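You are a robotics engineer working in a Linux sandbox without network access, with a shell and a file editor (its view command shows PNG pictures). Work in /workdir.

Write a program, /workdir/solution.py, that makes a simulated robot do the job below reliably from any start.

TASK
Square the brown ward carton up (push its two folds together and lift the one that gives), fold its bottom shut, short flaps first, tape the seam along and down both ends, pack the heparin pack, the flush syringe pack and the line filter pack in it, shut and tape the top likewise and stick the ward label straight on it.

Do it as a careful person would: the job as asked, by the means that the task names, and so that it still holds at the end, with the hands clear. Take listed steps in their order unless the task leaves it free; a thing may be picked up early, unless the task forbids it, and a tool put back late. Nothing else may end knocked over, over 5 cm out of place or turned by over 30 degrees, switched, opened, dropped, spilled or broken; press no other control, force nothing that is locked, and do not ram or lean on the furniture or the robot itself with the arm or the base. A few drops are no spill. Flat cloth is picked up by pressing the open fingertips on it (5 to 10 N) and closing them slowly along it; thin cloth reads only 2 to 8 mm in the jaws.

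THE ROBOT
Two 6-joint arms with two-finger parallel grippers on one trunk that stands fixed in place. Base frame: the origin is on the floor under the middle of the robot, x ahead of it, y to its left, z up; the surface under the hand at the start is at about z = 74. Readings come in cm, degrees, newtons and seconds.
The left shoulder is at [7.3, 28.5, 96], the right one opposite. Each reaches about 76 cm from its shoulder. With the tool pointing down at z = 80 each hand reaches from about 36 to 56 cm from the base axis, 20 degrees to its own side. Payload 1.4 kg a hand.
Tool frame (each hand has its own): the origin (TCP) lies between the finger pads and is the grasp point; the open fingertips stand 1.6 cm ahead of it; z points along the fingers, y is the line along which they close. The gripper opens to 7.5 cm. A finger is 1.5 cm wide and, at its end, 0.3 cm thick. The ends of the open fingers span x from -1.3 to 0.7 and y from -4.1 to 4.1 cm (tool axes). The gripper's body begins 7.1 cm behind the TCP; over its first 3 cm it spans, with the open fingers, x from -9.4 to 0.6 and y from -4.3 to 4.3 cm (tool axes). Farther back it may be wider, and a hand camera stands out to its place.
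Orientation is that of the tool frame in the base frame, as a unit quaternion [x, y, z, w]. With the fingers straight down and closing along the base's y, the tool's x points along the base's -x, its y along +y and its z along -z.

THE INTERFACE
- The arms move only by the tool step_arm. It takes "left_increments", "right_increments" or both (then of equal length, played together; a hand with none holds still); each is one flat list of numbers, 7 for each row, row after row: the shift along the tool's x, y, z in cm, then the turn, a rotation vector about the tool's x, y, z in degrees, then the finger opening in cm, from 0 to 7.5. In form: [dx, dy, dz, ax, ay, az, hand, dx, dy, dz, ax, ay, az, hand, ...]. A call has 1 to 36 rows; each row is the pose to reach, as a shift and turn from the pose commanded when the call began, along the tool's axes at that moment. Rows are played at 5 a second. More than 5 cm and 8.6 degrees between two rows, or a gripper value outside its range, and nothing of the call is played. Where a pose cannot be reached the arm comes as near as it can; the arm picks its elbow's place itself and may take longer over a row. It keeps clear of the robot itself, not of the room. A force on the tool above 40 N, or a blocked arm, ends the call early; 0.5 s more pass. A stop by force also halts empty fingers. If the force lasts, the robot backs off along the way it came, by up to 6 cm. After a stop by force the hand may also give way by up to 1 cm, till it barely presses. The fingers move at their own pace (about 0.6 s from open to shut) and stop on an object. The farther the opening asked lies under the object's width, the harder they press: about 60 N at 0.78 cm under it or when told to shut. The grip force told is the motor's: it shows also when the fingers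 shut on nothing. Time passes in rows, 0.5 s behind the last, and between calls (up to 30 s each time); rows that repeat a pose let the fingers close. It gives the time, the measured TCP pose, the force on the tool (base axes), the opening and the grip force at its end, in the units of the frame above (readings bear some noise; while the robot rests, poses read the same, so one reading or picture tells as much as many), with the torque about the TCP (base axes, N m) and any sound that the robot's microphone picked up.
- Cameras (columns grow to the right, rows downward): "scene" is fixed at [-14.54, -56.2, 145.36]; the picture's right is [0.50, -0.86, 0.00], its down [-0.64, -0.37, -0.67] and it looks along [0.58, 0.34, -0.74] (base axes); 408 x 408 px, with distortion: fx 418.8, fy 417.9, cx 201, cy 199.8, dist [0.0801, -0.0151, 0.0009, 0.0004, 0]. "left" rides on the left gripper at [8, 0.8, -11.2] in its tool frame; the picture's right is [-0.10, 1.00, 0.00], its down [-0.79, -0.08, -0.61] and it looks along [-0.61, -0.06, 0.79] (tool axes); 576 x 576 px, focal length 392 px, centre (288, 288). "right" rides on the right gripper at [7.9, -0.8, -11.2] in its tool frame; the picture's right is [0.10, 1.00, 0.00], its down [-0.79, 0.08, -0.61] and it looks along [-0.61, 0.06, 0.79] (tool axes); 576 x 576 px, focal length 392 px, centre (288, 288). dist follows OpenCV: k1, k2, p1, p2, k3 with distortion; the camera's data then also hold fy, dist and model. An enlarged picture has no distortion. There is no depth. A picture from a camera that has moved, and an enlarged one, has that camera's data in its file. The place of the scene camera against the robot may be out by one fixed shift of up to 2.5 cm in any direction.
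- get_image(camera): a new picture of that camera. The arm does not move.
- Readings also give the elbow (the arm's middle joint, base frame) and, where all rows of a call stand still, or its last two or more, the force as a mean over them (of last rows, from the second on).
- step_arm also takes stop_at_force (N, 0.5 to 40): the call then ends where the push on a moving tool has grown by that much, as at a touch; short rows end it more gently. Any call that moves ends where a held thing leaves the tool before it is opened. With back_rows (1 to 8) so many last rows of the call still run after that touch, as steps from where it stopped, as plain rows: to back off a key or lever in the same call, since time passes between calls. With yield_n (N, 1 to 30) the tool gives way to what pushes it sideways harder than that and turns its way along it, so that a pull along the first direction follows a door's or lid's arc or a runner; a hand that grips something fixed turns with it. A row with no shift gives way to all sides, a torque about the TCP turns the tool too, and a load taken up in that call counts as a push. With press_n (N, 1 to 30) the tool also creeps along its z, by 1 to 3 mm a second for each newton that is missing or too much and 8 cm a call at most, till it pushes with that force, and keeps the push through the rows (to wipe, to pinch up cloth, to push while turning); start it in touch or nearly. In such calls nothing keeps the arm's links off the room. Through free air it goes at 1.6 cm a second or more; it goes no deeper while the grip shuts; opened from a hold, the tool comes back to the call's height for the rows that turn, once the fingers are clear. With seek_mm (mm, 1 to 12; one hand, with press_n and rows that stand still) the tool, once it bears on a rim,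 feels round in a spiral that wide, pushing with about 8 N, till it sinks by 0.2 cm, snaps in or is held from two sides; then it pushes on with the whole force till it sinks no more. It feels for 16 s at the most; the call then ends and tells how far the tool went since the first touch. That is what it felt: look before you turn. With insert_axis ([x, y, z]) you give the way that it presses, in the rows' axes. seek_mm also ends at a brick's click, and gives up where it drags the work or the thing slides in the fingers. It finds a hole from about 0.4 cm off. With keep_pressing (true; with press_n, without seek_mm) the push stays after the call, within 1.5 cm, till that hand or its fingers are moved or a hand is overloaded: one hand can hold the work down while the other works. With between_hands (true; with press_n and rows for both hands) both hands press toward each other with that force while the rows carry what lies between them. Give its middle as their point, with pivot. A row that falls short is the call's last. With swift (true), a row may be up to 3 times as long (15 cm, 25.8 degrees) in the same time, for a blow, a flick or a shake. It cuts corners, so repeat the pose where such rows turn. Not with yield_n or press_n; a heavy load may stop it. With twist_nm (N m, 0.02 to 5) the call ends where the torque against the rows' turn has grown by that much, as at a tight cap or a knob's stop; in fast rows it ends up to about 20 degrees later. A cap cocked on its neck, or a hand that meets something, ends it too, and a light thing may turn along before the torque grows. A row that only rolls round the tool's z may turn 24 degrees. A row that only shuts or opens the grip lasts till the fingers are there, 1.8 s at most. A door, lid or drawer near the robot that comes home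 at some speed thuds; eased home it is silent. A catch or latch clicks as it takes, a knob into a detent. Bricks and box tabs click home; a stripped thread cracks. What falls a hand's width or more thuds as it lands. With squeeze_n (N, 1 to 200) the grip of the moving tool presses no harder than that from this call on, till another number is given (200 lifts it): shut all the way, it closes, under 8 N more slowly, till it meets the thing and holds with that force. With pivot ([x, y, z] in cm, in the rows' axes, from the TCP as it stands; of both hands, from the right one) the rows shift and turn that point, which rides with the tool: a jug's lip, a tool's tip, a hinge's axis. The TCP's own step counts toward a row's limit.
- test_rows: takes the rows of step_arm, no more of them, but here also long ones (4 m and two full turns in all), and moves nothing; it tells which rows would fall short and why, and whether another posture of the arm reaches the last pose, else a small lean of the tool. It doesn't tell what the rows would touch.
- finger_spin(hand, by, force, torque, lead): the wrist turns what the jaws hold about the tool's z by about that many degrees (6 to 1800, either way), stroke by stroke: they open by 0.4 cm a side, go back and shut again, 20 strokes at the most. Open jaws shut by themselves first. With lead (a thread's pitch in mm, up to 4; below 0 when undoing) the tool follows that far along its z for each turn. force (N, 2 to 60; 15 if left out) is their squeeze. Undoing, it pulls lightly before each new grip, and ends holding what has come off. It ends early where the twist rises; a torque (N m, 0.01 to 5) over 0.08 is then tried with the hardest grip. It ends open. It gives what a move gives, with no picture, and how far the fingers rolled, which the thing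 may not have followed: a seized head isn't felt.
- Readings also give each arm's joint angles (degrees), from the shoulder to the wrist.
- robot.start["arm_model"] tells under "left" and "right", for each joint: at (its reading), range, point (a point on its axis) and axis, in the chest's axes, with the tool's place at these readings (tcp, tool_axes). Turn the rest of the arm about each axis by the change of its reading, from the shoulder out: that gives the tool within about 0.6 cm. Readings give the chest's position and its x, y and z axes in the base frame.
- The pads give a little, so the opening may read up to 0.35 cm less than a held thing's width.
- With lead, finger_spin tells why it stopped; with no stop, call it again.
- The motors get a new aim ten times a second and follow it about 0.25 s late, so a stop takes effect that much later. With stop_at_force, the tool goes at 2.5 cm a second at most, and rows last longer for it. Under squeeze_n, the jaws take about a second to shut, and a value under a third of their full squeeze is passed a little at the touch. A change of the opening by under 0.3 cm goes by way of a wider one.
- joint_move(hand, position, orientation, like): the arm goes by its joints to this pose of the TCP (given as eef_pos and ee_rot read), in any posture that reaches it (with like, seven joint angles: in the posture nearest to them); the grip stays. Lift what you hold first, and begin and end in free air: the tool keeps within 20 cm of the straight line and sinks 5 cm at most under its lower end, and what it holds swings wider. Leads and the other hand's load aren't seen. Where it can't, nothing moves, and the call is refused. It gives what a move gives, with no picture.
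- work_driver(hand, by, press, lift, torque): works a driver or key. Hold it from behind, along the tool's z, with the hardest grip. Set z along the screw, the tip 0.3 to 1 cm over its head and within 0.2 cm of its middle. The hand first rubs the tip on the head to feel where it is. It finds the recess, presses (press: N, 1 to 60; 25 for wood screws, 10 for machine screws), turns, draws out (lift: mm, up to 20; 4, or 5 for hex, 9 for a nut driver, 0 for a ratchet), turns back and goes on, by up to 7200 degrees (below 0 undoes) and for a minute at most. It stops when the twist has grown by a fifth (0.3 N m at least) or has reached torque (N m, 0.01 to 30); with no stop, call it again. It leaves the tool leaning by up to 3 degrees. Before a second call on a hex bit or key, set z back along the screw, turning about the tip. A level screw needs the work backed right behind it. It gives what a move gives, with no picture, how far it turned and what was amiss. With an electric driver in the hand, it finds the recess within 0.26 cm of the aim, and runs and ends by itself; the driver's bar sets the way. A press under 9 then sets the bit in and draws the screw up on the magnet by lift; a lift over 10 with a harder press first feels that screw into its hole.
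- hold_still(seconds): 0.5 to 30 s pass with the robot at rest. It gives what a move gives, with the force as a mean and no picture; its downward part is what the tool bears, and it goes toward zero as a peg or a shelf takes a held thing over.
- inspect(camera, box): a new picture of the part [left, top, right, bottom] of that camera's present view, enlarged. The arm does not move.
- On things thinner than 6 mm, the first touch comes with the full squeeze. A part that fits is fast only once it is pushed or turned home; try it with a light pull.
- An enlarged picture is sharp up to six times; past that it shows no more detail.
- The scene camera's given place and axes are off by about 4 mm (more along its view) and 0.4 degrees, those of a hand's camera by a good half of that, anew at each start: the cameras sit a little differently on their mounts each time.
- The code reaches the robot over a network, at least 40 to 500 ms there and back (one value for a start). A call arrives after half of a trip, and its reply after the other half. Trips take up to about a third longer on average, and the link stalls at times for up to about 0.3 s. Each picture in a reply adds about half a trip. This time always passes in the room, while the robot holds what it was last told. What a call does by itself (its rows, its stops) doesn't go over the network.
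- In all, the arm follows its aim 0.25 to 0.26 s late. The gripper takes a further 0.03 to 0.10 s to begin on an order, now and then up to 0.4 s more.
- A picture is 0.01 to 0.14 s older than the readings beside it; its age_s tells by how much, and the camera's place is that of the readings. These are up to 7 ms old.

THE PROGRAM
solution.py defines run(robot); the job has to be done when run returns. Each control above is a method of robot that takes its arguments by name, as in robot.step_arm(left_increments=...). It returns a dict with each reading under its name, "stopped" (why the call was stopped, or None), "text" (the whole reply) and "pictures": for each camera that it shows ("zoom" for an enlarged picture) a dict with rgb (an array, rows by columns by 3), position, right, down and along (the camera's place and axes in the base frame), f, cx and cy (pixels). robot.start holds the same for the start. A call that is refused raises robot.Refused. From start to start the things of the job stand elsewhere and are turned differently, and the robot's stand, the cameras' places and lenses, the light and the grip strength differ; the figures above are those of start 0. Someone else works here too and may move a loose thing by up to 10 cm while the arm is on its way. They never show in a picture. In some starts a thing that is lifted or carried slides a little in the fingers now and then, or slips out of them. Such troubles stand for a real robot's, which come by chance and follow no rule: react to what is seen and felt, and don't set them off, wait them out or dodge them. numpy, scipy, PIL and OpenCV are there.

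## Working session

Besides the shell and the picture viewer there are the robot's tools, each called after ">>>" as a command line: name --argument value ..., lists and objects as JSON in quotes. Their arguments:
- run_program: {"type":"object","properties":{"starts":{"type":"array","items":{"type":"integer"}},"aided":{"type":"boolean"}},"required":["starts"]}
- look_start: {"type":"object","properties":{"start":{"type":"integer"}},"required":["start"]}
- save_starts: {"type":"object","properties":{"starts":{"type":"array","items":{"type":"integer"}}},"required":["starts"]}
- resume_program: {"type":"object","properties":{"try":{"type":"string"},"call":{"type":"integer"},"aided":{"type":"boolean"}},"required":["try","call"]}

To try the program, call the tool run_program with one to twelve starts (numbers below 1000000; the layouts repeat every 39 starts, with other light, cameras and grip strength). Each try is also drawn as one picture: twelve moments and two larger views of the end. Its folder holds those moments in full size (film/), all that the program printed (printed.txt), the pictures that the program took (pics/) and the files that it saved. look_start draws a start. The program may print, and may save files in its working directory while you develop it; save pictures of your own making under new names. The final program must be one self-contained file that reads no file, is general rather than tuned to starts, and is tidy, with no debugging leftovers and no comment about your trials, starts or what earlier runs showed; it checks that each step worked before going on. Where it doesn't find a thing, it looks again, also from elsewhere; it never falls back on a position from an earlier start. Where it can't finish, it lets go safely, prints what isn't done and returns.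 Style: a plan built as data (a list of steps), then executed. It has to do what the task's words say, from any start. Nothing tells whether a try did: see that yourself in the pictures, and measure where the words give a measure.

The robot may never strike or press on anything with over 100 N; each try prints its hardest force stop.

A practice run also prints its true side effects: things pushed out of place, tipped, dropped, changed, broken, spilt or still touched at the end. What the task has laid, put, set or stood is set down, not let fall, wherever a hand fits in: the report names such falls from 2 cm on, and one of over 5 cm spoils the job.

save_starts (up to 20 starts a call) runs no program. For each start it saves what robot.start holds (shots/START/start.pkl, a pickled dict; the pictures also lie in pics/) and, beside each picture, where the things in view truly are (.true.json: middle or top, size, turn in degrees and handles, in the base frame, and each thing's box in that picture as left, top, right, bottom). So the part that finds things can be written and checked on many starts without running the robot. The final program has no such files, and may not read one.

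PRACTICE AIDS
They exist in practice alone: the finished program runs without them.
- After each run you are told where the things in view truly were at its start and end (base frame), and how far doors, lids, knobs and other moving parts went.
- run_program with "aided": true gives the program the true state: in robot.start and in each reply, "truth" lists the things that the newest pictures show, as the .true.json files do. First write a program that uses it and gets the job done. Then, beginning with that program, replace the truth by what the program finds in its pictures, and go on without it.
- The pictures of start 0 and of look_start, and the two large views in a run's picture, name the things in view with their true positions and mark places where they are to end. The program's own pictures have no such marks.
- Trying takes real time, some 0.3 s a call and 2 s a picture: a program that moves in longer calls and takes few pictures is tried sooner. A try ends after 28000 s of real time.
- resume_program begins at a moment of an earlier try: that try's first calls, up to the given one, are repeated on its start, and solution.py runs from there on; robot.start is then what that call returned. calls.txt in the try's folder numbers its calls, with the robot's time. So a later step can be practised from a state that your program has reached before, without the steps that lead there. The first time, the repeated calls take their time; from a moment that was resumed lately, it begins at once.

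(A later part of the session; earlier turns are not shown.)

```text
truly, parts that move: brown ward carton left bottom flap turns from 90 (shut) to 0 (open) degrees: 0 at the start, -46.5 to 145.8 on the way, 89.9 at the end; brown ward carton back top flap turns from 90 (shut) to 0 (open) degrees: 0 at the start, -0.8 to 3.7 on the way, 1 at the end; brown ward carton left wall turns from 90 (shut) to 0 (open) degrees: 2 at the start, 2 to 135 on the way, 87.9 at the end; brown ward carton front bottom flap turns from 90 (shut) to 0 (open) degrees: 0 at the start, -0.1 to 90.4 on the way, 90.2 at the end; brown ward carton left top flap turns from 90 (shut) to 0 (open) degrees: 0 at the start, -0.5 to 0.3 on the way, 0.2 at the end; brown ward carton back wall turns from 90 (shut) to 0 (open) degrees: 178 at the start, 45 to 178 on the way, 92.1 at the end; brown ward carton front top flap turns from 90 (shut) to 0 (open) degrees: 0 at the start, 0 to 1.5 on the way, 0.2 at the end; brown ward carton back bottom flap turns from 90 (shut) to 0 (open) degrees: 0 at the start, -1.5 to 90.3 on the way, 90.1 at the end
248 Trouble while trying to tape the bottom: stopped in row 8 (right hand): the held thing left the tool; the commanded pose is now the measured one
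259 Trouble while trying to tape the bottom: there is no room to turn the tape gun
372 Trouble while trying to turn the carton over: the carton is not standing where it was
389 Trouble while trying to turn the carton over: the carton is not standing where it was
406 Trouble while trying to turn the carton over: the carton is not standing where it was
408 Not done: turn the carton over; find a place for packing; pack the heparin pack; pack the flush syringe pack; pack the line filter pack; set the carto

start 14: the program crashed; ended at 1471 s after 754 calls; force stops 0; side effects: none; picture: runs/093_start14/film.png
truly, at the start (base frame, cm): brown ward carton middle [43.3, -20.7, 74.2], turned -135.0 degrees; heparin pack middle [51.4, 5.7, 76.1], turned 70.0 degrees; brown ward carton inside top [39.9, -17.3, 81.8], turned -135.0 degrees; flush syringe pack middle [63.8, -4.7, 75.8], turned -140.0 degrees; line filter pack middle [71.0, -21.8, 76.0], turned 165.0 degrees; ward label middle [77.2, -10.8, 81.5], turned -135.0 degrees; brown ward carton back bottom flap middle [26.2, -24.8, 75.1], turned to 0.0 degrees (shut 90.0, open 0.0); brown ward carton back wall middle [32.7, -31.3, 75.1], turned to 178.0 degrees (shut 90.0, open 0.0); brown ward carton front bottom flap middle [36.8, -14.2, 74.2], turned to 0.0 degrees (shut 90.0, open 0.0); brown ward carton right wall middle [30.2, -33.8, 74.4], turned to 2.0 degrees (shut 90.0, open 0.0); brown ward carton left bottom flap middle [39.6, -12.0, 74.8], turned to 0.0 degrees (shut 90.0, open 0.0); brown ward carton left wall middle [45.8, -18.2, 74.8], turned to 2.0 degrees (shut 90.0, open 0.0); brown ward carton back top flap middle [39.1, -37.7, 75.1], turned to 0.0 degrees (shut 90.0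, open 0.0); brown ward carton right top flap middle [36.4, -39.9, 74.4], turned to -0.0 degrees (shut 90.0, open 0.0); brown ward carton front top flap middle [49.7, -27.1, 74.2], turned to 0.0 degrees (shut 90.0, open 0.0); brown ward carton left top flap middle [51.9, -24.4, 74.8], turned to 0.0 degrees (shut 90.0, open 0.0)
truly, at the end (base frame, cm): brown ward carton middle [40.7, -21.8, 79.5], turned -42.0 degrees; ward label middle [33.4, -29.4, 85.0], turned -129.0 degrees; brown ward carton left top flap middle [30.1, -22.5, 84.4], turned to 89.9 degrees (shut 90.0, open 0.0); brown ward carton back top flap middle [33.0, -30.3, 84.8], turned to 90.2 degrees (shut 90.0, open 0.0); brown ward carton front top flap middle [38.1, -24.6, 84.8], turned to 90.2 degrees (shut 90.0, open 0.0); brown ward carton right top flap middle [41.0, -32.4, 84.4], turned to 89.9 degrees (shut 90.0, open 0.0); brown ward carton left wall middle [27.3, -19.9, 79.5], turned to 89.8 degrees (shut 90.0, open 0.0); brown ward carton back wall middle [30.4, -33.2, 79.5], turned to 90.2 degrees (shut 90.0, open 0.0); brown ward carton right wall middle [43.8, -35.0, 79.5], turned to 89.8 degrees (shut 90.0, open 0.0); red tape gun middle [24.6, -49.8, 76.9], turned -5.0 degrees
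truly, parts that move: brown ward carton back bottom flap turns from 90 (shut) to 0 (open) degrees: 0 at the start, 0 to 90.3 on the way, 89.9 at the end; brown ward carton back wall turns from 90 (shut) to 0 (open) degrees: 178 at the start, 45 to 178 on the way, 90.2 at the end; brown ward carton front bottom flap turns from 90 (shut) to 0 (open) degrees: 0 at the start, -0.1 to 90.4 on the way, 90.1 at the end; brown ward carton right wall turns from 90 (shut) to 0 (open) degrees: 2 at the start, 2 to 135 on the way, 89.8 at the end; brown ward carton left bottom flap turns from 90 (shut) to 0 (open) degrees: 0 at the start, -46.1 to 150 on the way, 89.8 at the end; brown ward carton left wall turns from 90 (shut) to 0 (open) degrees: 2 at the start, 2 to 135 on the way, 89.8 at the end; brown ward carton back top flap turns from 90 (shut) to 0 (open) degrees: 0 at the start, -0.8 to 90.4 on the way, 90.2 at the end; brown ward carton right top flap turns from 90 (shut) to 0 (open) degrees: -0 at the start, -0 to 137.5 on the way, 89.9 at the end
Traceback (most recent call last):
  File "solution.py", line 2465, in run
    ended(job, k, t)  #dev
    ~~~~~^^^^^^^^^^^
  File "solution.py", line 2556, in ended
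    def ended(job, k, t): print(f"== {k} {PLAN[k][1]} #{LOG['n']} {time.time() - t:.0f}s cpu {time.process_time():.0f}", check(job) if k == 0 else ''); snapshot(job, k + 1)
                                                                                                                                                        ~~~~~~~~^^^^^^^^^^^^
  File "solution.py", line 2535, in snapshot
    pickle.dump((plain(state), LOG['T']), open(f"state_{LOG['n']:03d}_{name}.pkl", 'wb'))
    ~~~~~~~~~~~^^^^^^^^^^^^^^^^^^^^^^^^^^^^^^^^^^^^^^^^^^^^^^^^^^^^^^^^^^^^^^^^^^^^^^^^^^
_pickle.PicklingError: Can't pickle <class '<run_path>.Pose'>: import of module '<run_path>' failed

start 15: the program crashed; ended at 1446 s after 715 calls; force stops 0; side effects: none; picture: runs/093_start15/film.png
truly, at the start (base frame, cm): brown ward carton middle [40.8, -29.8, 74.2], turned -146.0 degrees; heparin pack middle [49.3, -6.1, 76.1], turned 66.0 degrees; brown ward carton inside top [38.2, -25.9, 81.8], turned -146.0 degrees; flush syringe pack middle [62.5, -9.2, 75.8], turned -127.0 degrees; line filter pack middle [62.2, -30.7, 76.0], turned -136.0 degrees; ward label middle [71.6, -17.9, 81.5], turned -151.0 degrees; brown ward carton back bottom flap middle [23.3, -30.5, 75.1], turned to 0.0 degrees (shut 90.0, open 0.0); brown ward carton right bottom flap middle [20.6, -32.8, 74.4], turned to -0.0 degrees (shut 90.0, open 0.0); brown ward carton back wall middle [28.4, -38.1, 75.1], turned to 178.0 degrees (shut 90.0, open 0.0); brown ward carton right wall middle [25.5, -40.1, 74.4], turned to 2.0 degrees (shut 90.0, open 0.0); brown ward carton front bottom flap middle [35.8, -22.2, 74.2], turned to 0.0 degrees (shut 90.0, open 0.0); brown ward carton left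 bottom flap middle [38.9, -20.6, 74.8], turned to 0.0 degrees (shut 90.0, open 0.0); brown ward carton back top flap middle [33.5, -45.7, 75.1], turned to 0.0 degrees (shut 90.0, open 0.0); brown ward carton left wall middle [43.8, -27.8, 74.8], turned to 2.0 degrees (shut 90.0, open 0.0); brown ward carton right top flap middle [30.3, -47.4, 74.4], turned to -0.0 degrees (shut 90.0, open 0.0); brown ward carton front top flap middle [45.9, -37.4, 74.2], turned to 0.0 degrees (shut 90.0, open 0.0)
truly, at the end (base frame, cm): brown ward carton middle [40.1, -21.9, 79.5], turned -43.0 degrees; ward label middle [32.7, -29.6, 85.0], turned -129.0 degrees; brown ward carton back top flap middle [32.2, -30.3, 84.8], turned to 90.2 degrees (shut 90.0, open 0.0); brown ward carton left top flap middle [29.5, -22.4, 84.4], turned to 89.9 degrees (shut 90.0, open 0.0); brown ward carton front top flap middle [37.5, -24.7, 84.8], turned to 90.2 degrees (shut 90.0, open 0.0); brown ward carton right top flap middle [40.2, -32.6, 84.4], turned to 89.9 degrees (shut 90.0, open 0.0); brown ward carton back wall middle [29.6, -33.1, 79.5], turned to 90.3 degrees (shut 90.0, open 0.0); brown ward carton left wall middle [26.7, -19.8, 79.5], turned to 89.7 degrees (shut 90.0, open 0.0); brown ward carton right wall middle [43.0, -35.2, 79.5], turned to 89.7 degrees (shut 90.0, open 0.0)
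truly, parts that move: brown ward carton back bottom flap turns from 90 (shut) to 0 (open) degrees: 0 at the start, -1.3 to 90.4 on the way, 90 at the end; brown ward carton right bottom flap turns from 90 (shut) to 0 (open) degrees: -0 at the start, -2.4 to 151.4 on the way, 89.7 at the end; brown ward carton back wall turns from 90 (shut) to 0 (open) degrees: 178 at the start, 45 to 178 on the way, 90.3 at the end; brown ward carton right wall turns from 90 (shut) to 0 (open) degrees: 2 at the start, 2 to 135 on the way, 89.7 at the end; brown ward carton front bottom flap turns from 90 (shut) to 0 (open) degrees: 0 at the start, 0 to 90.4 on the way, 90 at the end; brown ward carton left bottom flap turns from 90 (shut) to 0 (open) degrees: 0 at the start, -45.5 to 153.4 on the way, 89.9 at the end; brown ward carton back top flap turns from 90 (shut) to 0 (open) degrees: 0 at the start, -1.6 to 90.4 on the way, 90.2 at the end; brown ward carton left wall turns from 90 (shut) to 0 (open) degrees: 2 at the start, 2 to 135 on the way, 89.7 at the end
Traceback (most recent call last):
  File "solution.py", line 2465, in run
    ended(job, k, t)  #dev
    ~~~~~^^^^^^^^^^^
  File "solution.py", line 2556, in ended
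    def ended(job, k, t): print(f"== {k} {PLAN[k][1]} #{LOG['n']} {time.time() - t:.0f}s cpu {time.process_time():.0f}", check(job) if k == 0 else ''); snapshot(job, k + 1)
                                                                                                                                                        ~~~~~~~~^^^^^^^^^^^^
  File "solution.py", line 2535, in snapshot
    pickle.dump((plain(state), LOG['T']), open(f"state_{LOG['n']:03d}_{name}.pkl", 'wb'))
    ~~~~~~~~~~~^^^^^^^^^^^^^^^^^^^^^^^^^^^^^^^^^^^^^^^^^^^^^^^^^^^^^^^^^^^^^^^^^^^^^^^^^^
_pickle.PicklingError: Can't pickle <class '<run_path>.Pose'>: import of module '<run_path>' failed

start 16: the program ran to its end; ended at 1577 s after 764 calls; force stops 0; side effects: wc label is still touched; picture: runs/093_start16/film.png
truly, at the start (base frame, cm): brown ward carton middle [45.7, -26.5, 74.2], turned -140.0 degrees; heparin pack middle [55.1, -3.2, 76.1], turned 3.0 degrees; brown ward carton inside top [42.7, -22.9, 81.8], turned -140.0 degrees; flush syringe pack middle [66.3, -6.4, 75.8], turned -138.0 degrees; line filter pack middle [63.8, -21.6, 76.0], turned 146.0 degrees; ward label middle [78.4, -8.9, 81.5], turned -148.0 degrees; brown ward carton back wall middle [34.2, -36.1, 75.1], turned to 178.0 degrees (shut 90.0, open 0.0); brown ward carton back bottom flap middle [28.3, -29.0, 75.1], turned to 0.0 degrees (shut 90.0, open 0.0); brown ward carton right wall middle [31.4, -38.3, 74.4], turned to 2.0 degrees (shut 90.0, open 0.0); brown ward carton back top flap middle [40.0, -43.1, 75.1], turned to 0.0 degrees (shut 90.0, open 0.0); brown ward carton front bottom flap middle [39.9, -19.5, 74.2], turned to 0.0 degrees (shut 90.0, open 0.0); brown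 ward carton right top flap middle [37.0, -45.1, 74.4], turned to -0.0 degrees (shut 90.0, open 0.0); brown ward carton left wall middle [48.4, -24.3, 74.8], turned to 2.0 degrees (shut 90.0, open 0.0); brown ward carton left bottom flap middle [42.9, -17.6, 74.8], turned to 0.0 degrees (shut 90.0, open 0.0); brown ward carton front top flap middle [51.5, -33.6, 74.2], turned to 0.0 degrees (shut 90.0, open 0.0); brown ward carton left top flap middle [54.0, -31.1, 74.8], turned to 0.0 degrees (shut 90.0, open 0.0)
truly, at the end (base frame, cm): brown ward carton middle [43.5, -17.2, 79.5], turned -58.0 degrees; ward label middle [14.9, -46.9, 91.4], turned 119.0 degrees; red band vial middle [-0.2, -60.6, 77.5], turned -145.0 degrees; yellow band vial middle [5.3, -66.1, 77.5], turned -105.0 degrees; red tape gun middle [33.8, -55.9, 76.9], turned 10.0 degrees; brown ward carton back wall middle [30.5, -25.4, 79.5], turned to 90.3 degrees (shut 90.0, open 0.0); blue band vial middle [10.8, -71.6, 77.5], turned -165.0 degrees; brown ward carton back top flap middle [33.7, -23.3, 84.8], turned to 90.0 degrees (shut 90.0, open 0.0); brown ward carton right top flap middle [40.9, -27.5, 84.4], turned to 89.9 degrees (shut 90.0, open 0.0); green band vial middle [16.3, -77.1, 77.5], turned -125.0 degrees; brown ward carton right wall middle [42.9, -30.8, 79.5], turned to 89.7 degrees (shut 90.0, open 0.0); brown ward carton left top flap middle [33.1, -15.0, 84.4], turned to 89.9 degrees (shut 90.0, open 0.0); brown ward carton front top flap middle [40.3, -19.2, 84.8], turned to 90.2 degrees (shut 90.0, open 0.0)
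truly, parts that move: brown ward carton back wall turns from 90 (shut) to 0 (open) degrees: 178 at the start, 45 to 178 on the way, 90.3 at the end; brown ward carton back bottom flap turns from 90 (shut) to 0 (open) degrees: 0 at the start, 0 to 90.3 on the way, 89.9 at the end; brown ward carton right wall turns from 90 (shut) to 0 (open) degrees: 2 at the start, 2 to 135 on the way, 89.7 at the end; brown ward carton back top flap turns from 90 (shut) to 0 (open) degrees: 0 at the start, -3.3 to 90.3 on the way, 90 at the end; brown ward carton front bottom flap turns from 90 (shut) to 0 (open) degrees: 0 at the start, 0 to 90.4 on the way, 90.1 at the end; brown ward carton right top flap turns from 90 (shut) to 0 (open) degrees: -0 at the start, -0 to 136.6 on the way, 89.9 at the end; brown ward carton left wall turns from 90 (shut) to 0 (open) degrees: 2 at the start, 2 to 135 on the way, 89.7 at the end; brown ward carton left bottom flap turns from 90 (shut) to 0 (open) degrees: 0 at the start, -46.3 to 150.9 on the way, 89.8 at the end
714 Trouble while trying to stick the label on: the label did not come along to the carton
741 Trouble while trying to stick the label on: the ward label is nowhere to be seen
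764 Trouble while trying to stick the label on: the ward label is nowhere to be seen
764 Not done: stick the label on; put the tape gun back; clear the hands

start 17: the program ran to its end; ended at 1352 s after 680 calls; force stops 2, the hardest at 49 N; side effects: none; picture: runs/093_start17/film.png
truly, at the start (base frame, cm): brown ward carton middle [34.1, -1.3, 74.2], turned -68.0 degrees; heparin pack middle [37.8, 22.0, 76.1], turned 161.0 degrees; brown ward carton inside top [29.7, -3.1, 81.8], turned -68.0 degrees; flush syringe pack middle [27.5, 35.1, 75.8], turned -78.0 degrees; line filter pack middle [54.4, 13.0, 76.0], turned 29.0 degrees; ward label middle [54.5, 33.3, 81.5], turned -71.0 degrees; brown ward carton left bottom flap middle [24.6, -1.3, 74.8], turned to 0.0 degrees (shut 90.0, open 0.0); brown ward carton front bottom flap middle [25.6, -4.7, 74.2], turned to 0.0 degrees (shut 90.0, open 0.0); brown ward carton left wall middle [32.8, 1.9, 74.8], turned to 2.0 degrees (shut 90.0, open 0.0); brown ward carton back bottom flap middle [31.1, -18.6, 75.1], turned to 0.0 degrees (shut 90.0, open 0.0); brown ward carton left top flap middle [40.9, 5.2, 74.8], turned to 0.0 degrees (shut 90.0, open 0.0); brown ward carton front top flap middle [42.5, 2.1, 74.2], turned to 0.0 degrees (shut 90.0, open 0.0); brown ward carton back wall middle [39.6, -15.3, 75.1], turned to 178.0 degrees (shut 90.0, open 0.0); brown ward carton back top flap middle [48.1, -11.9, 75.1], turned to 0.0 degrees (shut 90.0, open 0.0); label feeder middle [57.0, 34.1, 77.7], turned -71.0 degrees; red tape gun middle [40.3, -38.9, 76.9], turned -11.0 degrees
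truly, at the end (base frame, cm): brown ward carton middle [39.0, 1.7, 79.5], turned -76.0 degrees; heparin pack middle [30.4, 4.2, 76.8], turned -65.0 degrees; flush syringe pack middle [28.4, -5.4, 76.5], turned 110.0 degrees; ward label middle [54.5, 33.3, 81.5], turned -71.0 degrees; brown ward carton left top flap middle [29.8, 7.0, 85.2], turned to 79.3 degrees (shut 90.0, open 0.0); red band vial middle [27.7, -58.0, 77.5], turned -100.0 degrees; brown ward carton front top flap middle [39.0, 1.7, 88.7], turned to -0.9 degrees (shut 90.0, open 0.0); brown ward carton back top flap middle [24.1, -2.3, 88.6], turned to -0.8 degrees (shut 90.0, open 0.0); brown ward carton left bottom flap middle [29.8, 6.9, 74.6], turned to 89.7 degrees (shut 90.0, open 0.0); yellow band vial middle [35.5, -58.0, 77.5], turned -60.0 degrees; brown ward carton back wall middle [24.2, -2.2, 79.5], turned to 90.9 degrees (shut 90.0, open 0.0); green vial adapter middle [28.2, -68.5, 75.7], turned 90.0 degrees; brown ward carton front bottom flap middle [35.3, 0.8, 74.2], turned to 89.9 degrees (shut 90.0, open 0.0); red tape gun middle [39.8, -39.5, 76.9], turned 30.0 degrees; brown ward carton right top flap middle [33.3, -7.5, 85.3], turned to 76.6 degrees (shut 90.0, open 0.0); blue band vial middle [43.3, -58.0, 77.5], turned -120.0 degrees
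truly, parts that move: brown ward carton left bottom flap turns from 90 (shut) to 0 (open) degrees: 0 at the start, -44.6 to 148.3 on the way, 89.7 at the end; brown ward carton front bottom flap turns from 90 (shut) to 0 (open) degrees: 0 at the start, 0 to 90.4 on the way, 89.9 at the end; brown ward carton left wall turns from 90 (shut) to 0 (open) degrees: 2 at the start, 2 to 135 on the way, 89.1 at the end; brown ward carton back bottom flap turns from 90 (shut) to 0 (open) degrees: 0 at the start, -1.5 to 90.3 on the way, 89.8 at the end; brown ward carton left top flap turns from 90 (shut) to 0 (open) degrees: 0 at the start, -0.1 to 135.2 on the way, 79.3 at the end; brown ward carton front top flap turns from 90 (shut) to 0 (open) degrees: 0 at the start, -12.9 to 23.7 on the way, -0.9 at the end; brown ward carton back wall turns from 90 (shut) to 0 (open) degrees: 178 at the start, 45 to 178 on the way, 90.9 at the end; brown ward carton back top flap turns from 90 (shut) to 0 (open) degrees: 0 at the start, -1.5 to 2.6 on the way, -0.8 at the end
417 Trouble while trying to pack the flush syringe pack: stopped in row 1 (left hand): the force on the tool passed its limit at 49 N (the readings are fr
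653 Trouble while trying to fold the top's long flaps: stopped in row 24 (left hand): the force on the tool passed its limit at 40 N (the readings are fro
669 Trouble while trying to fold the top's long flaps: the carton is not standing where it was
678 Trouble while trying to fold the top's long flaps: no room for the left hand (reach)
680 Not done: fold the top's long flaps; tape the top; stick the label on; put the tape gun back; clear the hands

start 18: the program ran to its end; ended at 1605 s after 803 calls; force stops 1, the hardest at 41 N; side effects: none; picture: runs/093_start18/film.png
truly, at the start (base frame, cm): heparin pack middle [64.8, -7.3, 76.1], turned -40.0 degrees; brown ward carton inside top [32.9, -24.4, 81.8], turned -135.0 degrees; flush syringe pack middle [49.9, -2.9, 75.8], turned -133.0 degrees; line filter pack middle [57.3, -18.1, 76.0], turned 83.0 degrees; ward label middle [70.1, -17.8, 81.5], turned -135.0 degrees; brown ward carton back top flap middle [32.1, -44.8, 75.1], turned to 0.0 degrees (shut 90.0, open 0.0); brown ward carton back wall middle [25.6, -38.3, 75.1], turned to 178.0 degrees (shut 90.0, open 0.0); brown ward carton front top flap middle [42.7, -34.2, 74.2], turned to 0.0 degrees (shut 90.0, open 0.0); brown ward carton left top flap middle [44.9, -31.4, 74.8], turned to 0.0 degrees (shut 90.0, open 0.0); brown ward carton back bottom flap middle [19.1, -31.9, 75.1], turned to 0.0 degrees (shut 90.0, open 0.0); brown ward carton left wall middle [38.7, -25.2, 74.8], turned to 2.0 degrees (shut 90.0, open 0.0); brown ward carton left bottom flap middle [32.5, -19.1, 74.8], turned to 0.0 degrees (shut 90.0, open 0.0); brown ward carton front bottom flap middle [29.7, -21.3, 74.2], turned to 0.0 degrees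 (shut 90.0, open 0.0); red tape gun middle [9.5, -59.2, 76.9], turned -35.0 degrees; carton leaflet middle [59.1, -61.2, 87.3], turned -135.0 degrees
truly, at the end (base frame, cm): brown ward carton middle [51.5, -25.5, 79.5], turned -79.0 degrees; heparin pack middle [47.9, -21.6, 76.8], turned 101.0 degrees; flush syringe pack middle [42.9, -30.6, 76.6], turned 108.0 degrees; line filter pack middle [49.5, -30.6, 76.7], turned -83.0 degrees; ward label middle [70.1, -17.8, 81.5], turned -135.0 degrees; red tape gun middle [9.6, -59.5, 76.9], turned -35.0 degrees; brown ward carton back top flap middle [38.4, -28.4, 88.3], turned to 29.4 degrees (shut 90.0, open 0.0); brown ward carton back wall middle [36.5, -28.7, 79.6], turned to 91.0 degrees (shut 90.0, open 0.0); brown ward carton right top flap middle [45.4, -34.4, 84.8], turned to 86.0 degrees (shut 90.0, open 0.0); brown ward carton right wall middle [46.1, -38.1, 79.6], turned to 89.0 degrees (shut 90.0, open 0.0); brown ward carton back bottom flap middle [40.2, -28.0, 74.2], turned to 89.4 degrees (shut 90.0, open 0.0); blue band vial middle [0.2, -75.2, 77.5], turned -165.0 degrees; brown ward carton right bottom flap middle [45.3, -34.4, 74.6], turned to 89.7 degrees (shut 90.0, open 0.0); brown ward carton left top flap middle [42.7, -19.9, 84.7], turned to 87.4 degrees (shut 90.0, open 0.0); brown ward carton front top flap middle [48.9, -26.1, 87.5], turned to 45.8 degrees (shut 90.0, open 0.0); green band vial middle [5.7, -80.7, 77.5], turned -125.0 degrees
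truly, parts that move: brown ward carton back top flap turns from 90 (shut) to 0 (open) degrees: 0 at the start, -1.6 to 52.7 on the way, 29.4 at the end; brown ward carton back wall turns from 90 (shut) to 0 (open) degrees: 178 at the start, 45 to 178 on the way, 91 at the end; brown ward carton front top flap turns from 90 (shut) to 0 (open) degrees: 0 at the start, -5.7 to 80.8 on the way, 45.8 at the end; brown ward carton left top flap turns from 90 (shut) to 0 (open) degrees: 0 at the start, 0 to 135.4 on the way, 87.4 at the end; brown ward carton back bottom flap turns from 90 (shut) to 0 (open) degrees: 0 at the start, -1.5 to 90.3 on the way, 89.4 at the end; brown ward carton left wall turns from 90 (shut) to 0 (open) degrees: 2 at the start, 2 to 135 on the way, 89 at the end; brown ward carton left bottom flap turns from 90 (shut) to 0 (open) degrees: 0 at the start, -46.4 to 149.9 on the way, 89.7 at the end; brown ward carton front bottom flap turns from 90 (shut) to 0 (open) degrees: 0 at the start, -0.7 to 90.4 on the way, 89.5 at the end
659 Trouble while trying to fold the top's long flaps: the inner flap does not fold
730 Trouble while trying to fold the top's long flaps: the inner flap does not fold
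801 Trouble while trying to fold the top's long flaps: the inner flap does not fold
803 Not done: fold the top's long flaps; tape the top; stick the label on; put the tape gun back; clear the hands

start 19: the program ran to its end; ended at 1491 s after 758 calls; force stops 0; side effects: wc label is still touched; picture: runs/093_start19/film.png
truly, at the start (base frame, cm): brown ward carton middle [39.7, -24.2, 74.2], turned -135.0 degrees; heparin pack middle [55.3, -10.5, 76.1], turned -167.0 degrees; brown ward carton inside top [36.4, -20.9, 81.8], turned -135.0 degrees; flush syringe pack middle [61.9, -1.4, 75.8], turned -34.0 degrees; line filter pack middle [65.9, -22.2, 76.0], turned 118.0 degrees; ward label middle [73.7, -14.3, 81.5], turned -135.0 degrees; brown ward carton back wall middle [29.1, -34.8, 75.1], turned to 178.0 degrees (shut 90.0, open 0.0); brown ward carton back bottom flap middle [22.7, -28.3, 75.1], turned to 0.0 degrees (shut 90.0, open 0.0); brown ward carton left bottom flap middle [36.0, -15.5, 74.8], turned to 0.0 degrees (shut 90.0, open 0.0); brown ward carton back top flap middle [35.6, -41.2, 75.1], turned to 0.0 degrees (shut 90.0, open 0.0); brown ward carton front bottom flap middle [33.3, -17.7, 74.2], turned to 0.0 degrees (shut 90.0, open 0.0); brown ward carton left wall middle [42.2, -21.7, 74.8], turned to 2.0 degrees (shut 90.0, open 0.0); brown ward carton front top flap middle [46.2, -30.7, 74.2], turned to 0.0 degrees (shut 90.0, open 0.0); brown ward carton left top flap middle [48.4, -27.9, 74.8], turned to 0.0 degrees (shut 90.0, open 0.0); red tape gun middle [13.1, -55.7, 76.9], turned -35.0 degrees
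truly, at the end (base frame, cm): brown ward carton middle [47.3, -18.5, 79.5], turned -57.0 degrees; ward label middle [16.1, -46.3, 91.3], turned 119.0 degrees; red tape gun middle [32.7, -59.3, 76.9], turned 17.0 degrees; brown ward carton back wall middle [34.5, -27.0, 79.5], turned to 90.4 degrees (shut 90.0, open 0.0); brown ward carton back top flap middle [37.7, -24.9, 84.8], turned to 90.0 degrees (shut 90.0, open 0.0); yellow band vial middle [-1.8, -66.1, 77.5], turned -105.0 degrees; red band vial middle [-7.3, -60.6, 77.5], turned -145.0 degrees; blue band vial middle [3.7, -71.6, 77.5], turned -165.0 degrees; brown ward carton right top flap middle [44.9, -28.9, 84.4], turned to 89.9 degrees (shut 90.0, open 0.0); green band vial middle [9.2, -77.1, 77.5], turned -125.0 degrees; brown ward carton right wall middle [47.0, -32.1, 79.5], turned to 89.6 degrees (shut 90.0, open 0.0); brown ward carton left top flap middle [36.8, -16.6, 84.4], turned to 89.9 degrees (shut 90.0, open 0.0); brown ward carton front top flap middle [44.1, -20.6, 84.8], turned to 90.3 degrees (shut 90.0, open 0.0); brown ward carton left wall middle [34.7, -13.4, 79.5], turned to 89.6 degrees (shut 90.0, open 0.0); green vial adapter middle [-14.4, -68.4, 75.7], turned 45.0 degrees
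truly, parts that move: brown ward carton back wall turns from 90 (shut) to 0 (open) degrees: 178 at the start, 45 to 178 on the way, 90.4 at the end; brown ward carton back bottom flap turns from 90 (shut) to 0 (open) degrees: 0 at the start, -1.5 to 90.4 on the way, 90 at the end; brown ward carton left bottom flap turns from 90 (shut) to 0 (open) degrees: 0 at the start, -46.2 to 144.7 on the way, 89.7 at the end; brown ward carton back top flap turns from 90 (shut) to 0 (open) degrees: 0 at the start, -1.5 to 90.4 on the way, 90 at the end; brown ward carton front bottom flap turns from 90 (shut) to 0 (open) degrees: 0 at the start, 0 to 90.4 on the way, 90 at the end; brown ward carton left wall turns from 90 (shut) to 0 (open) degrees: 2 at the start, 2 to 135 on the way, 89.6 at the end; brown ward carton front top flap turns from 90 (shut) to 0 (open) degrees: 0 at the start, -1.9 to 90.3 on the way, 90.3 at the end; brown ward carton left top flap turns from 90 (shut) to 0 (open) degrees: 0 at the start, -0.2 to 134.4 on the way, 89.9 at the end
665 Trouble while trying to tape the top: stopped in row 28 (right hand): the held thing left the tool; the commanded pose is now the measured one
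710 Trouble while trying to stick the label on: the label did not come along to the carton
735 Trouble while trying to stick the label on: the ward label is nowhere to be seen
758 Trouble while trying to stick the label on: the ward label is nowhere to be seen
758 Not done: stick the label on; put the tape gun back; clear the hands

start 20: the program crashed; ended at 1464 s after 729 calls; force stops 0; side effects: none; picture: runs/093_start20/film.png
truly, at the start (base frame, cm): heparin pack middle [45.1, -6.6, 76.1], turned -50.0 degrees; brown ward carton inside top [36.4, -20.9, 81.8], turned -135.0 degrees; flush syringe pack middle [66.8, -2.5, 75.8], turned 136.0 degrees; line filter pack middle [54.2, -14.0, 76.0], turned -35.0 degrees; ward label middle [73.7, -14.3, 81.5], turned -135.0 degrees; brown ward carton back bottom flap middle [22.7, -28.3, 75.1], turned to 0.0 degrees (shut 90.0, open 0.0); brown ward carton back wall middle [29.1, -34.8, 75.1], turned to 178.0 degrees (shut 90.0, open 0.0); brown ward carton right wall middle [26.6, -37.3, 74.4], turned to 2.0 degrees (shut 90.0, open 0.0); brown ward carton front bottom flap middle [33.3, -17.7, 74.2], turned to 0.0 degrees (shut 90.0, open 0.0); brown ward carton left bottom flap middle [36.0, -15.5, 74.8], turned to 0.0 degrees (shut 90.0, open 0.0); brown ward carton back top flap middle [35.6, -41.2, 75.1], turned to 0.0 degrees (shut 90.0, open 0.0); brown ward carton left wall middle [42.2, -21.7, 74.8], turned to 2.0 degrees (shut 90.0, open 0.0); brown ward carton right top flap middle [32.8, -43.4, 74.4], turned to -0.0 degrees (shut 90.0, open 0.0); brown ward carton front top flap middle [46.2, -30.6, 74.2], turned to 0.0 degrees (shut 90.0, open 0.0); brown ward carton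 left top flap middle [48.4, -27.9, 74.8], turned to 0.0 degrees (shut 90.0, open 0.0); red tape gun middle [13.1, -55.7, 76.9], turned -35.0 degrees
truly, at the end (base frame, cm): brown ward carton middle [40.5, -22.3, 79.5], turned -43.0 degrees; ward label middle [32.3, -28.4, 85.0], turned -129.0 degrees; brown ward carton left top flap middle [29.9, -22.8, 84.4], turned to 89.9 degrees (shut 90.0, open 0.0); brown ward carton back top flap middle [32.6, -30.7, 84.8], turned to 90.1 degrees (shut 90.0, open 0.0); brown ward carton front top flap middle [37.9, -25.1, 84.8], turned to 90.2 degrees (shut 90.0, open 0.0); brown ward carton right top flap middle [40.6, -33.0, 84.4], turned to 89.9 degrees (shut 90.0, open 0.0); brown ward carton left wall middle [27.1, -20.2, 79.5], turned to 89.8 degrees (shut 90.0, open 0.0); brown ward carton back wall middle [30.0, -33.5, 79.5], turned to 90.2 degrees (shut 90.0, open 0.0); brown ward carton right wall middle [43.4, -35.6, 79.5], turned to 89.8 degrees (shut 90.0, open 0.0); red tape gun middle [17.3, -55.5, 76.9], turned -24.0 degrees
truly, parts that move: brown ward carton back bottom flap turns from 90 (shut) to 0 (open) degrees: 0 at the start, -1.5 to 90.3 on the way, 89.9 at the end; brown ward carton back wall turns from 90 (shut) to 0 (open) degrees: 178 at the start, 45 to 178 on the way, 90.2 at the end; brown ward carton right wall turns from 90 (shut) to 0 (open) degrees: 2 at the start, 2 to 135 on the way, 89.8 at the end; brown ward carton front bottom flap turns from 90 (shut) to 0 (open) degrees: 0 at the start, 0 to 90.4 on the way, 90.1 at the end; brown ward carton left bottom flap turns from 90 (shut) to 0 (open) degrees: 0 at the start, -46 to 148.8 on the way, 89.8 at the end; brown ward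 carton back top flap turns from 90 (shut) to 0 (open) degrees: 0 at the start, -1.6 to 90.4 on the way, 90.1 at the end; brown ward carton left wall turns from 90 (shut) to 0 (open) degrees: 2 at the start, 2 to 135 on the way, 89.8 at the end; brown ward carton right top flap turns from 90 (shut) to 0 (open) degrees: -0 at the start, -0 to 137.5 on the way, 89.9 at the end
Traceback (most recent call last):
  File "solution.py", line 2465, in run
    ended(job, k, t)  #dev
    ~~~~~^^^^^^^^^^^
  File "solution.py", line 2556, in ended
    def ended(job, k, t): print(f"== {k} {PLAN[k][1]} #{LOG['n']} {time.time() - t:.0f}s cpu {time.process_time():.0f}", check(job) if k == 0 else ''); snapshot(job, k + 1)
                                                                                                                                                        ~~~~~~~~^^^^^^^^^^^^
  File "solution.py", line 2535, in snapshot
    pickle.dump((plain(state), LOG['T']), open(f"state_{LOG['n']:03d}_{name}.pkl", 'wb'))
    ~~~~~~~~~~~^^^^^^^^^^^^^^^^^^^^^^^^^^^^^^^^^^^^^^^^^^^^^^^^^^^^^^^^^^^^^^^^^^^^^^^^^^
_pickle.PicklingError: Can't pickle <class '<run_path>.Pose'>: import of module '<run_path>' failed

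start 21: the program ran to its end; ended at 319 s after 173 calls; force stops 0; side effects: none; picture: runs/093_start21/film.png
truly, at the start (base frame, cm): brown ward carton middle [34.0, -36.5, 74.2], turned -107.0 degrees; heparin pack middle [58.1, -29.7, 76.1], turned 151.0 degrees; brown ward carton inside top [29.5, -35.2, 81.8], turned -107.0 degrees; flush syringe pack middle [50.6, -1.2, 75.8], turned -149.0 degrees; line filter pack middle [41.9, -10.6, 76.0], turned -25.0 degrees; ward label middle [70.5, -21.8, 81.5], turned -125.0 degrees; brown ward carton left bottom flap middle [26.6, -30.6, 74.8], turned to 0.0 degrees (shut 90.0, open 0.0); brown ward carton front bottom flap middle [25.2, -33.9, 74.2], turned to 0.0 degrees (shut 90.0, open 0.0); brown ward carton left wall middle [35.0, -33.1, 74.8], turned to 2.0 degrees (shut 90.0, open 0.0); brown ward carton back bottom flap middle [20.9, -48.3, 75.1], turned to 0.0 degrees (shut 90.0, open 0.0); brown ward carton back wall middle [29.7, -50.9, 75.1], turned to 178.0 degrees (shut 90.0, open 0.0); brown ward carton left top flap middle [43.4, -35.6, 74.8], turned to 0.0 degrees (shut 90.0, open 0.0); brown ward carton right bottom flap middle [20.3, -51.7, 74.4], turned to -0.0 degrees (shut 90.0, open 0.0); brown ward carton front top flap middle [42.7, -39.1, 74.2], turned to 0.0 degrees (shut 90.0, open 0.0); brown ward carton right wall middle [28.7, -54.3, 74.4], turned to 2.0 degrees (shut 90.0, open 0.0); brown ward carton back top flap middle [38.5, -53.5, 75.1], turned to 0.0 degrees (shut 90.0, open 0.0)
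truly, at the end (base frame, cm): heparin pack middle [60.0, -19.5, 76.1], turned 151.0 degrees; brown ward carton inside top [43.5, -28.7, 81.8], turned -134.0 degrees; flush syringe pack middle [50.6, -1.2, 75.8], turned -149.0 degrees; line filter pack middle [55.7, -9.2, 76.0], turned -25.0 degrees; ward label middle [70.5, -21.8, 81.5], turned -125.0 degrees; brown ward carton right bottom flap middle [27.7, -39.1, 74.4], turned to -0.0 degrees (shut 90.0, open 0.0); red tape gun middle [9.4, -63.3, 76.9], turned -29.0 degrees; brown ward carton back bottom flap middle [29.9, -36.3, 75.1], turned to 0.0 degrees (shut 90.0, open 0.0); brown ward carton right wall middle [34.0, -45.2, 74.4], turned to 2.0 degrees (shut 90.0, open 0.0); brown ward carton back wall middle [36.4, -42.7, 75.1], turned to 178.0 degrees (shut 90.0, open 0.0); brown ward carton right top flap middle [40.2, -51.3, 74.5], turned to 0.7 degrees (shut 90.0, open 0.0); brown ward carton back top flap middle [43.0, -49.1, 75.1], turned to -0.3 degrees (shut 90.0, open 0.0); brown ward carton front bottom flap middle [40.4, -25.6, 74.2], turned to 0.0 degrees (shut 90.0, open 0.0); brown ward carton left bottom flap middle [43.4, -23.6, 76.4], turned to -24.2 degrees (shut 90.0, open 0.0); brown ward carton left wall middle [49.3, -29.5, 74.8], turned to 2.0 degrees (shut 90.0, open 0.0); green band vial middle [2.2, -84.2, 77.5], turned -125.0 degrees
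truly, parts that move: brown ward carton left bottom flap turns from 90 (shut) to 0 (open) degrees: 0 at the start, -45.7 to 0 on the way, -24.2 at the end; brown ward carton front bottom flap turns from 90 (shut) to 0 (open) degrees: 0 at the start, -0.1 to 0.1 on the way, 0 at the end; brown ward carton left wall turns from 90 (shut) to 0 (open) degrees: 2 at the start, 2 to 2.2 on the way, 2 at the end; brown ward carton back bottom flap turns from 90 (shut) to 0 (open) degrees: 0 at the start, 0 to 0 on the way, 0 at the end; brown ward carton back wall turns from 90 (shut) to 0 (open) degrees: 178 at the start, 177.8 to 178 on the way, 178 at the end; brown ward carton left top flap turns from 90 (shut) to 0 (open) degrees: 0 at the start, -0.1 to 0.3 on the way, 0.1 at the end; brown ward carton right bottom flap turns from 90 (shut) to 0 (open) degrees: -0 at the start, -0 to -0 on the way, -0 at the end; brown ward carton front top flap turns from 90 (shut) to 0 (open) degrees: 0 at the start, 0 to 0.4 on the way, 0.3 at the end
109 Trouble while trying to square the carton up: the left hand does not reach that far
139 Trouble while trying to square the carton up: the left hand does not reach that far
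169 Trouble while trying to square the carton up: the left hand does not reach that far
173 Not done: square the carton up; lay the tape gun ready; fold the bottom's short flaps; fold the bottom's long flaps; tape the bottom; turn the carton

start 23: the program ran to its end; ended at 124 s after 57 calls; force stops 0; side effects: none; picture: runs/093_start23/film.png
truly, at the start (base frame, cm): brown ward carton middle [37.4, -15.3, 74.2], turned -108.0 degrees; heparin pack middle [45.6, 5.2, 76.1], turned 19.0 degrees; brown ward carton inside top [32.9, -13.9, 81.8], turned -108.0 degrees; flush syringe pack middle [57.5, -2.6, 75.8], turned -153.0 degrees; line filter pack middle [55.9, -24.8, 76.0], turned -49.0 degrees; ward label middle [71.2, -13.7, 81.5], turned -145.0 degrees; brown ward carton left bottom flap middle [30.2, -9.3, 74.8], turned to 0.0 degrees (shut 90.0, open 0.0); brown ward carton back wall middle [32.8, -29.6, 75.1], turned to 178.0 degrees (shut 90.0, open 0.0); brown ward carton back bottom flap middle [24.1, -26.8, 75.1], turned to 0.0 degrees (shut 90.0, open 0.0); brown ward carton front bottom flap middle [28.7, -12.5, 74.2], turned to 0.0 degrees (shut 90.0, open 0.0); brown ward carton back top flap middle [41.5, -32.4, 75.1], turned to 0.0 degrees (shut 90.0, open 0.0); brown ward carton left wall middle [38.5, -12.0, 74.8], turned to 2.0 degrees (shut 90.0, open 0.0); brown ward carton front top flap middle [46.1, -18.1, 74.2], turned to 0.0 degrees (shut 90.0, open 0.0); brown ward carton left top flap middle [46.8, -14.7, 74.8], turned to 0.0 degrees (shut 90.0, open 0.0); carton leaflet middle [44.9, -60.3, 87.3], turned -143.0 degrees; red tape gun middle [7.0, -53.1, 76.9], turned -29.0 degrees
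truly, at the end (base frame, cm): brown ward carton middle [42.0, -16.1, 74.2], turned -122.0 degrees; heparin pack middle [45.6, 5.2, 76.1], turned 19.0 degrees; brown ward carton inside top [38.0, -13.6, 81.8], turned -122.0 degrees; flush syringe pack middle [57.5, -2.6, 75.8], turned -153.0 degrees; line filter pack middle [61.9, -24.4, 76.0], turned -49.0 degrees; ward label middle [71.2, -13.7, 81.5], turned -145.0 degrees; red tape gun middle [7.0, -53.1, 76.9], turned -29.0 degrees; brown ward carton right bottom flap middle [24.9, -27.3, 74.4], turned to -0.0 degrees (shut 90.0, open 0.0); brown ward carton right wall middle [32.3, -31.9, 74.4], turned to 2.0 degrees (shut 90.0, open 0.0); brown ward carton back bottom flap middle [26.4, -24.1, 75.1], turned to 0.0 degrees (shut 90.0, open 0.0); carton leaflet middle [44.9, -60.3, 87.3], turned -143.0 degrees; brown ward carton back wall middle [34.2, -28.9, 75.1], turned to 178.0 degrees (shut 90.0, open 0.0); brown ward carton right top flap middle [39.8, -36.5, 74.4], turned to 0.0 degrees (shut 90.0, open 0.0); brown ward carton back top flap middle [41.9, -33.7, 75.1], turned to 0.4 degrees (shut 90.0, open 0.0); blue band vial middle [-3.3, -71.6, 77.5], turned -165.0 degrees; yellow band vial middle [-8.9, -66.1, 77.5], turned -105.0 degrees
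truly, parts that move: brown ward carton left bottom flap turns from 90 (shut) to 0 (open) degrees: 0 at the start, 0 to 0 on the way, 0 at the end; brown ward carton back wall turns from 90 (shut) to 0 (open) degrees: 178 at the start, 178 to 178 on the way, 178 at the end; brown ward carton back bottom flap turns from 90 (shut) to 0 (open) degrees: 0 at the start, 0 to 0 on the way, 0 at the end; brown ward carton front bottom flap turns from 90 (shut) to 0 (open) degrees: 0 at the start, 0 to 0 on the way, 0 at the end; brown ward carton back top flap turns from 90 (shut) to 0 (open) degrees: 0 at the start, 0 to 0.4 on the way, 0.4 at the end; brown ward carton left wall turns from 90 (shut) to 0 (open) degrees: 2 at the start, 2 to 2 on the way, 2 at the end; brown ward carton front top flap turns from 90 (shut) to 0 (open) degrees: 0 at the start, 0 to 0.1 on the way, 0.1 at the end; brown ward carton left top flap turns from 90 (shut) to 0 (open) degrees: 0 at the start, 0 to 0 on the way, 0 at the end
49 Trouble while trying to square the carton up: left hand out of reach, approached as far as the arm can: row 1 (row 1: the arm would meet the robot's b
52 Trouble while trying to square the carton up: left hand out of reach, approached as far as the arm can: row 16 (row 16: the arm would meet the robot's
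55 Trouble while trying to square the carton up: left hand out of reach, approached as far as the arm can: row 16 (row 16: the arm would meet the robot's
57 Not done: square the carton up; lay the tape gun ready; fold the bottom's short flaps; fold the bottom's long flaps; tape the bottom; turn the carton
```

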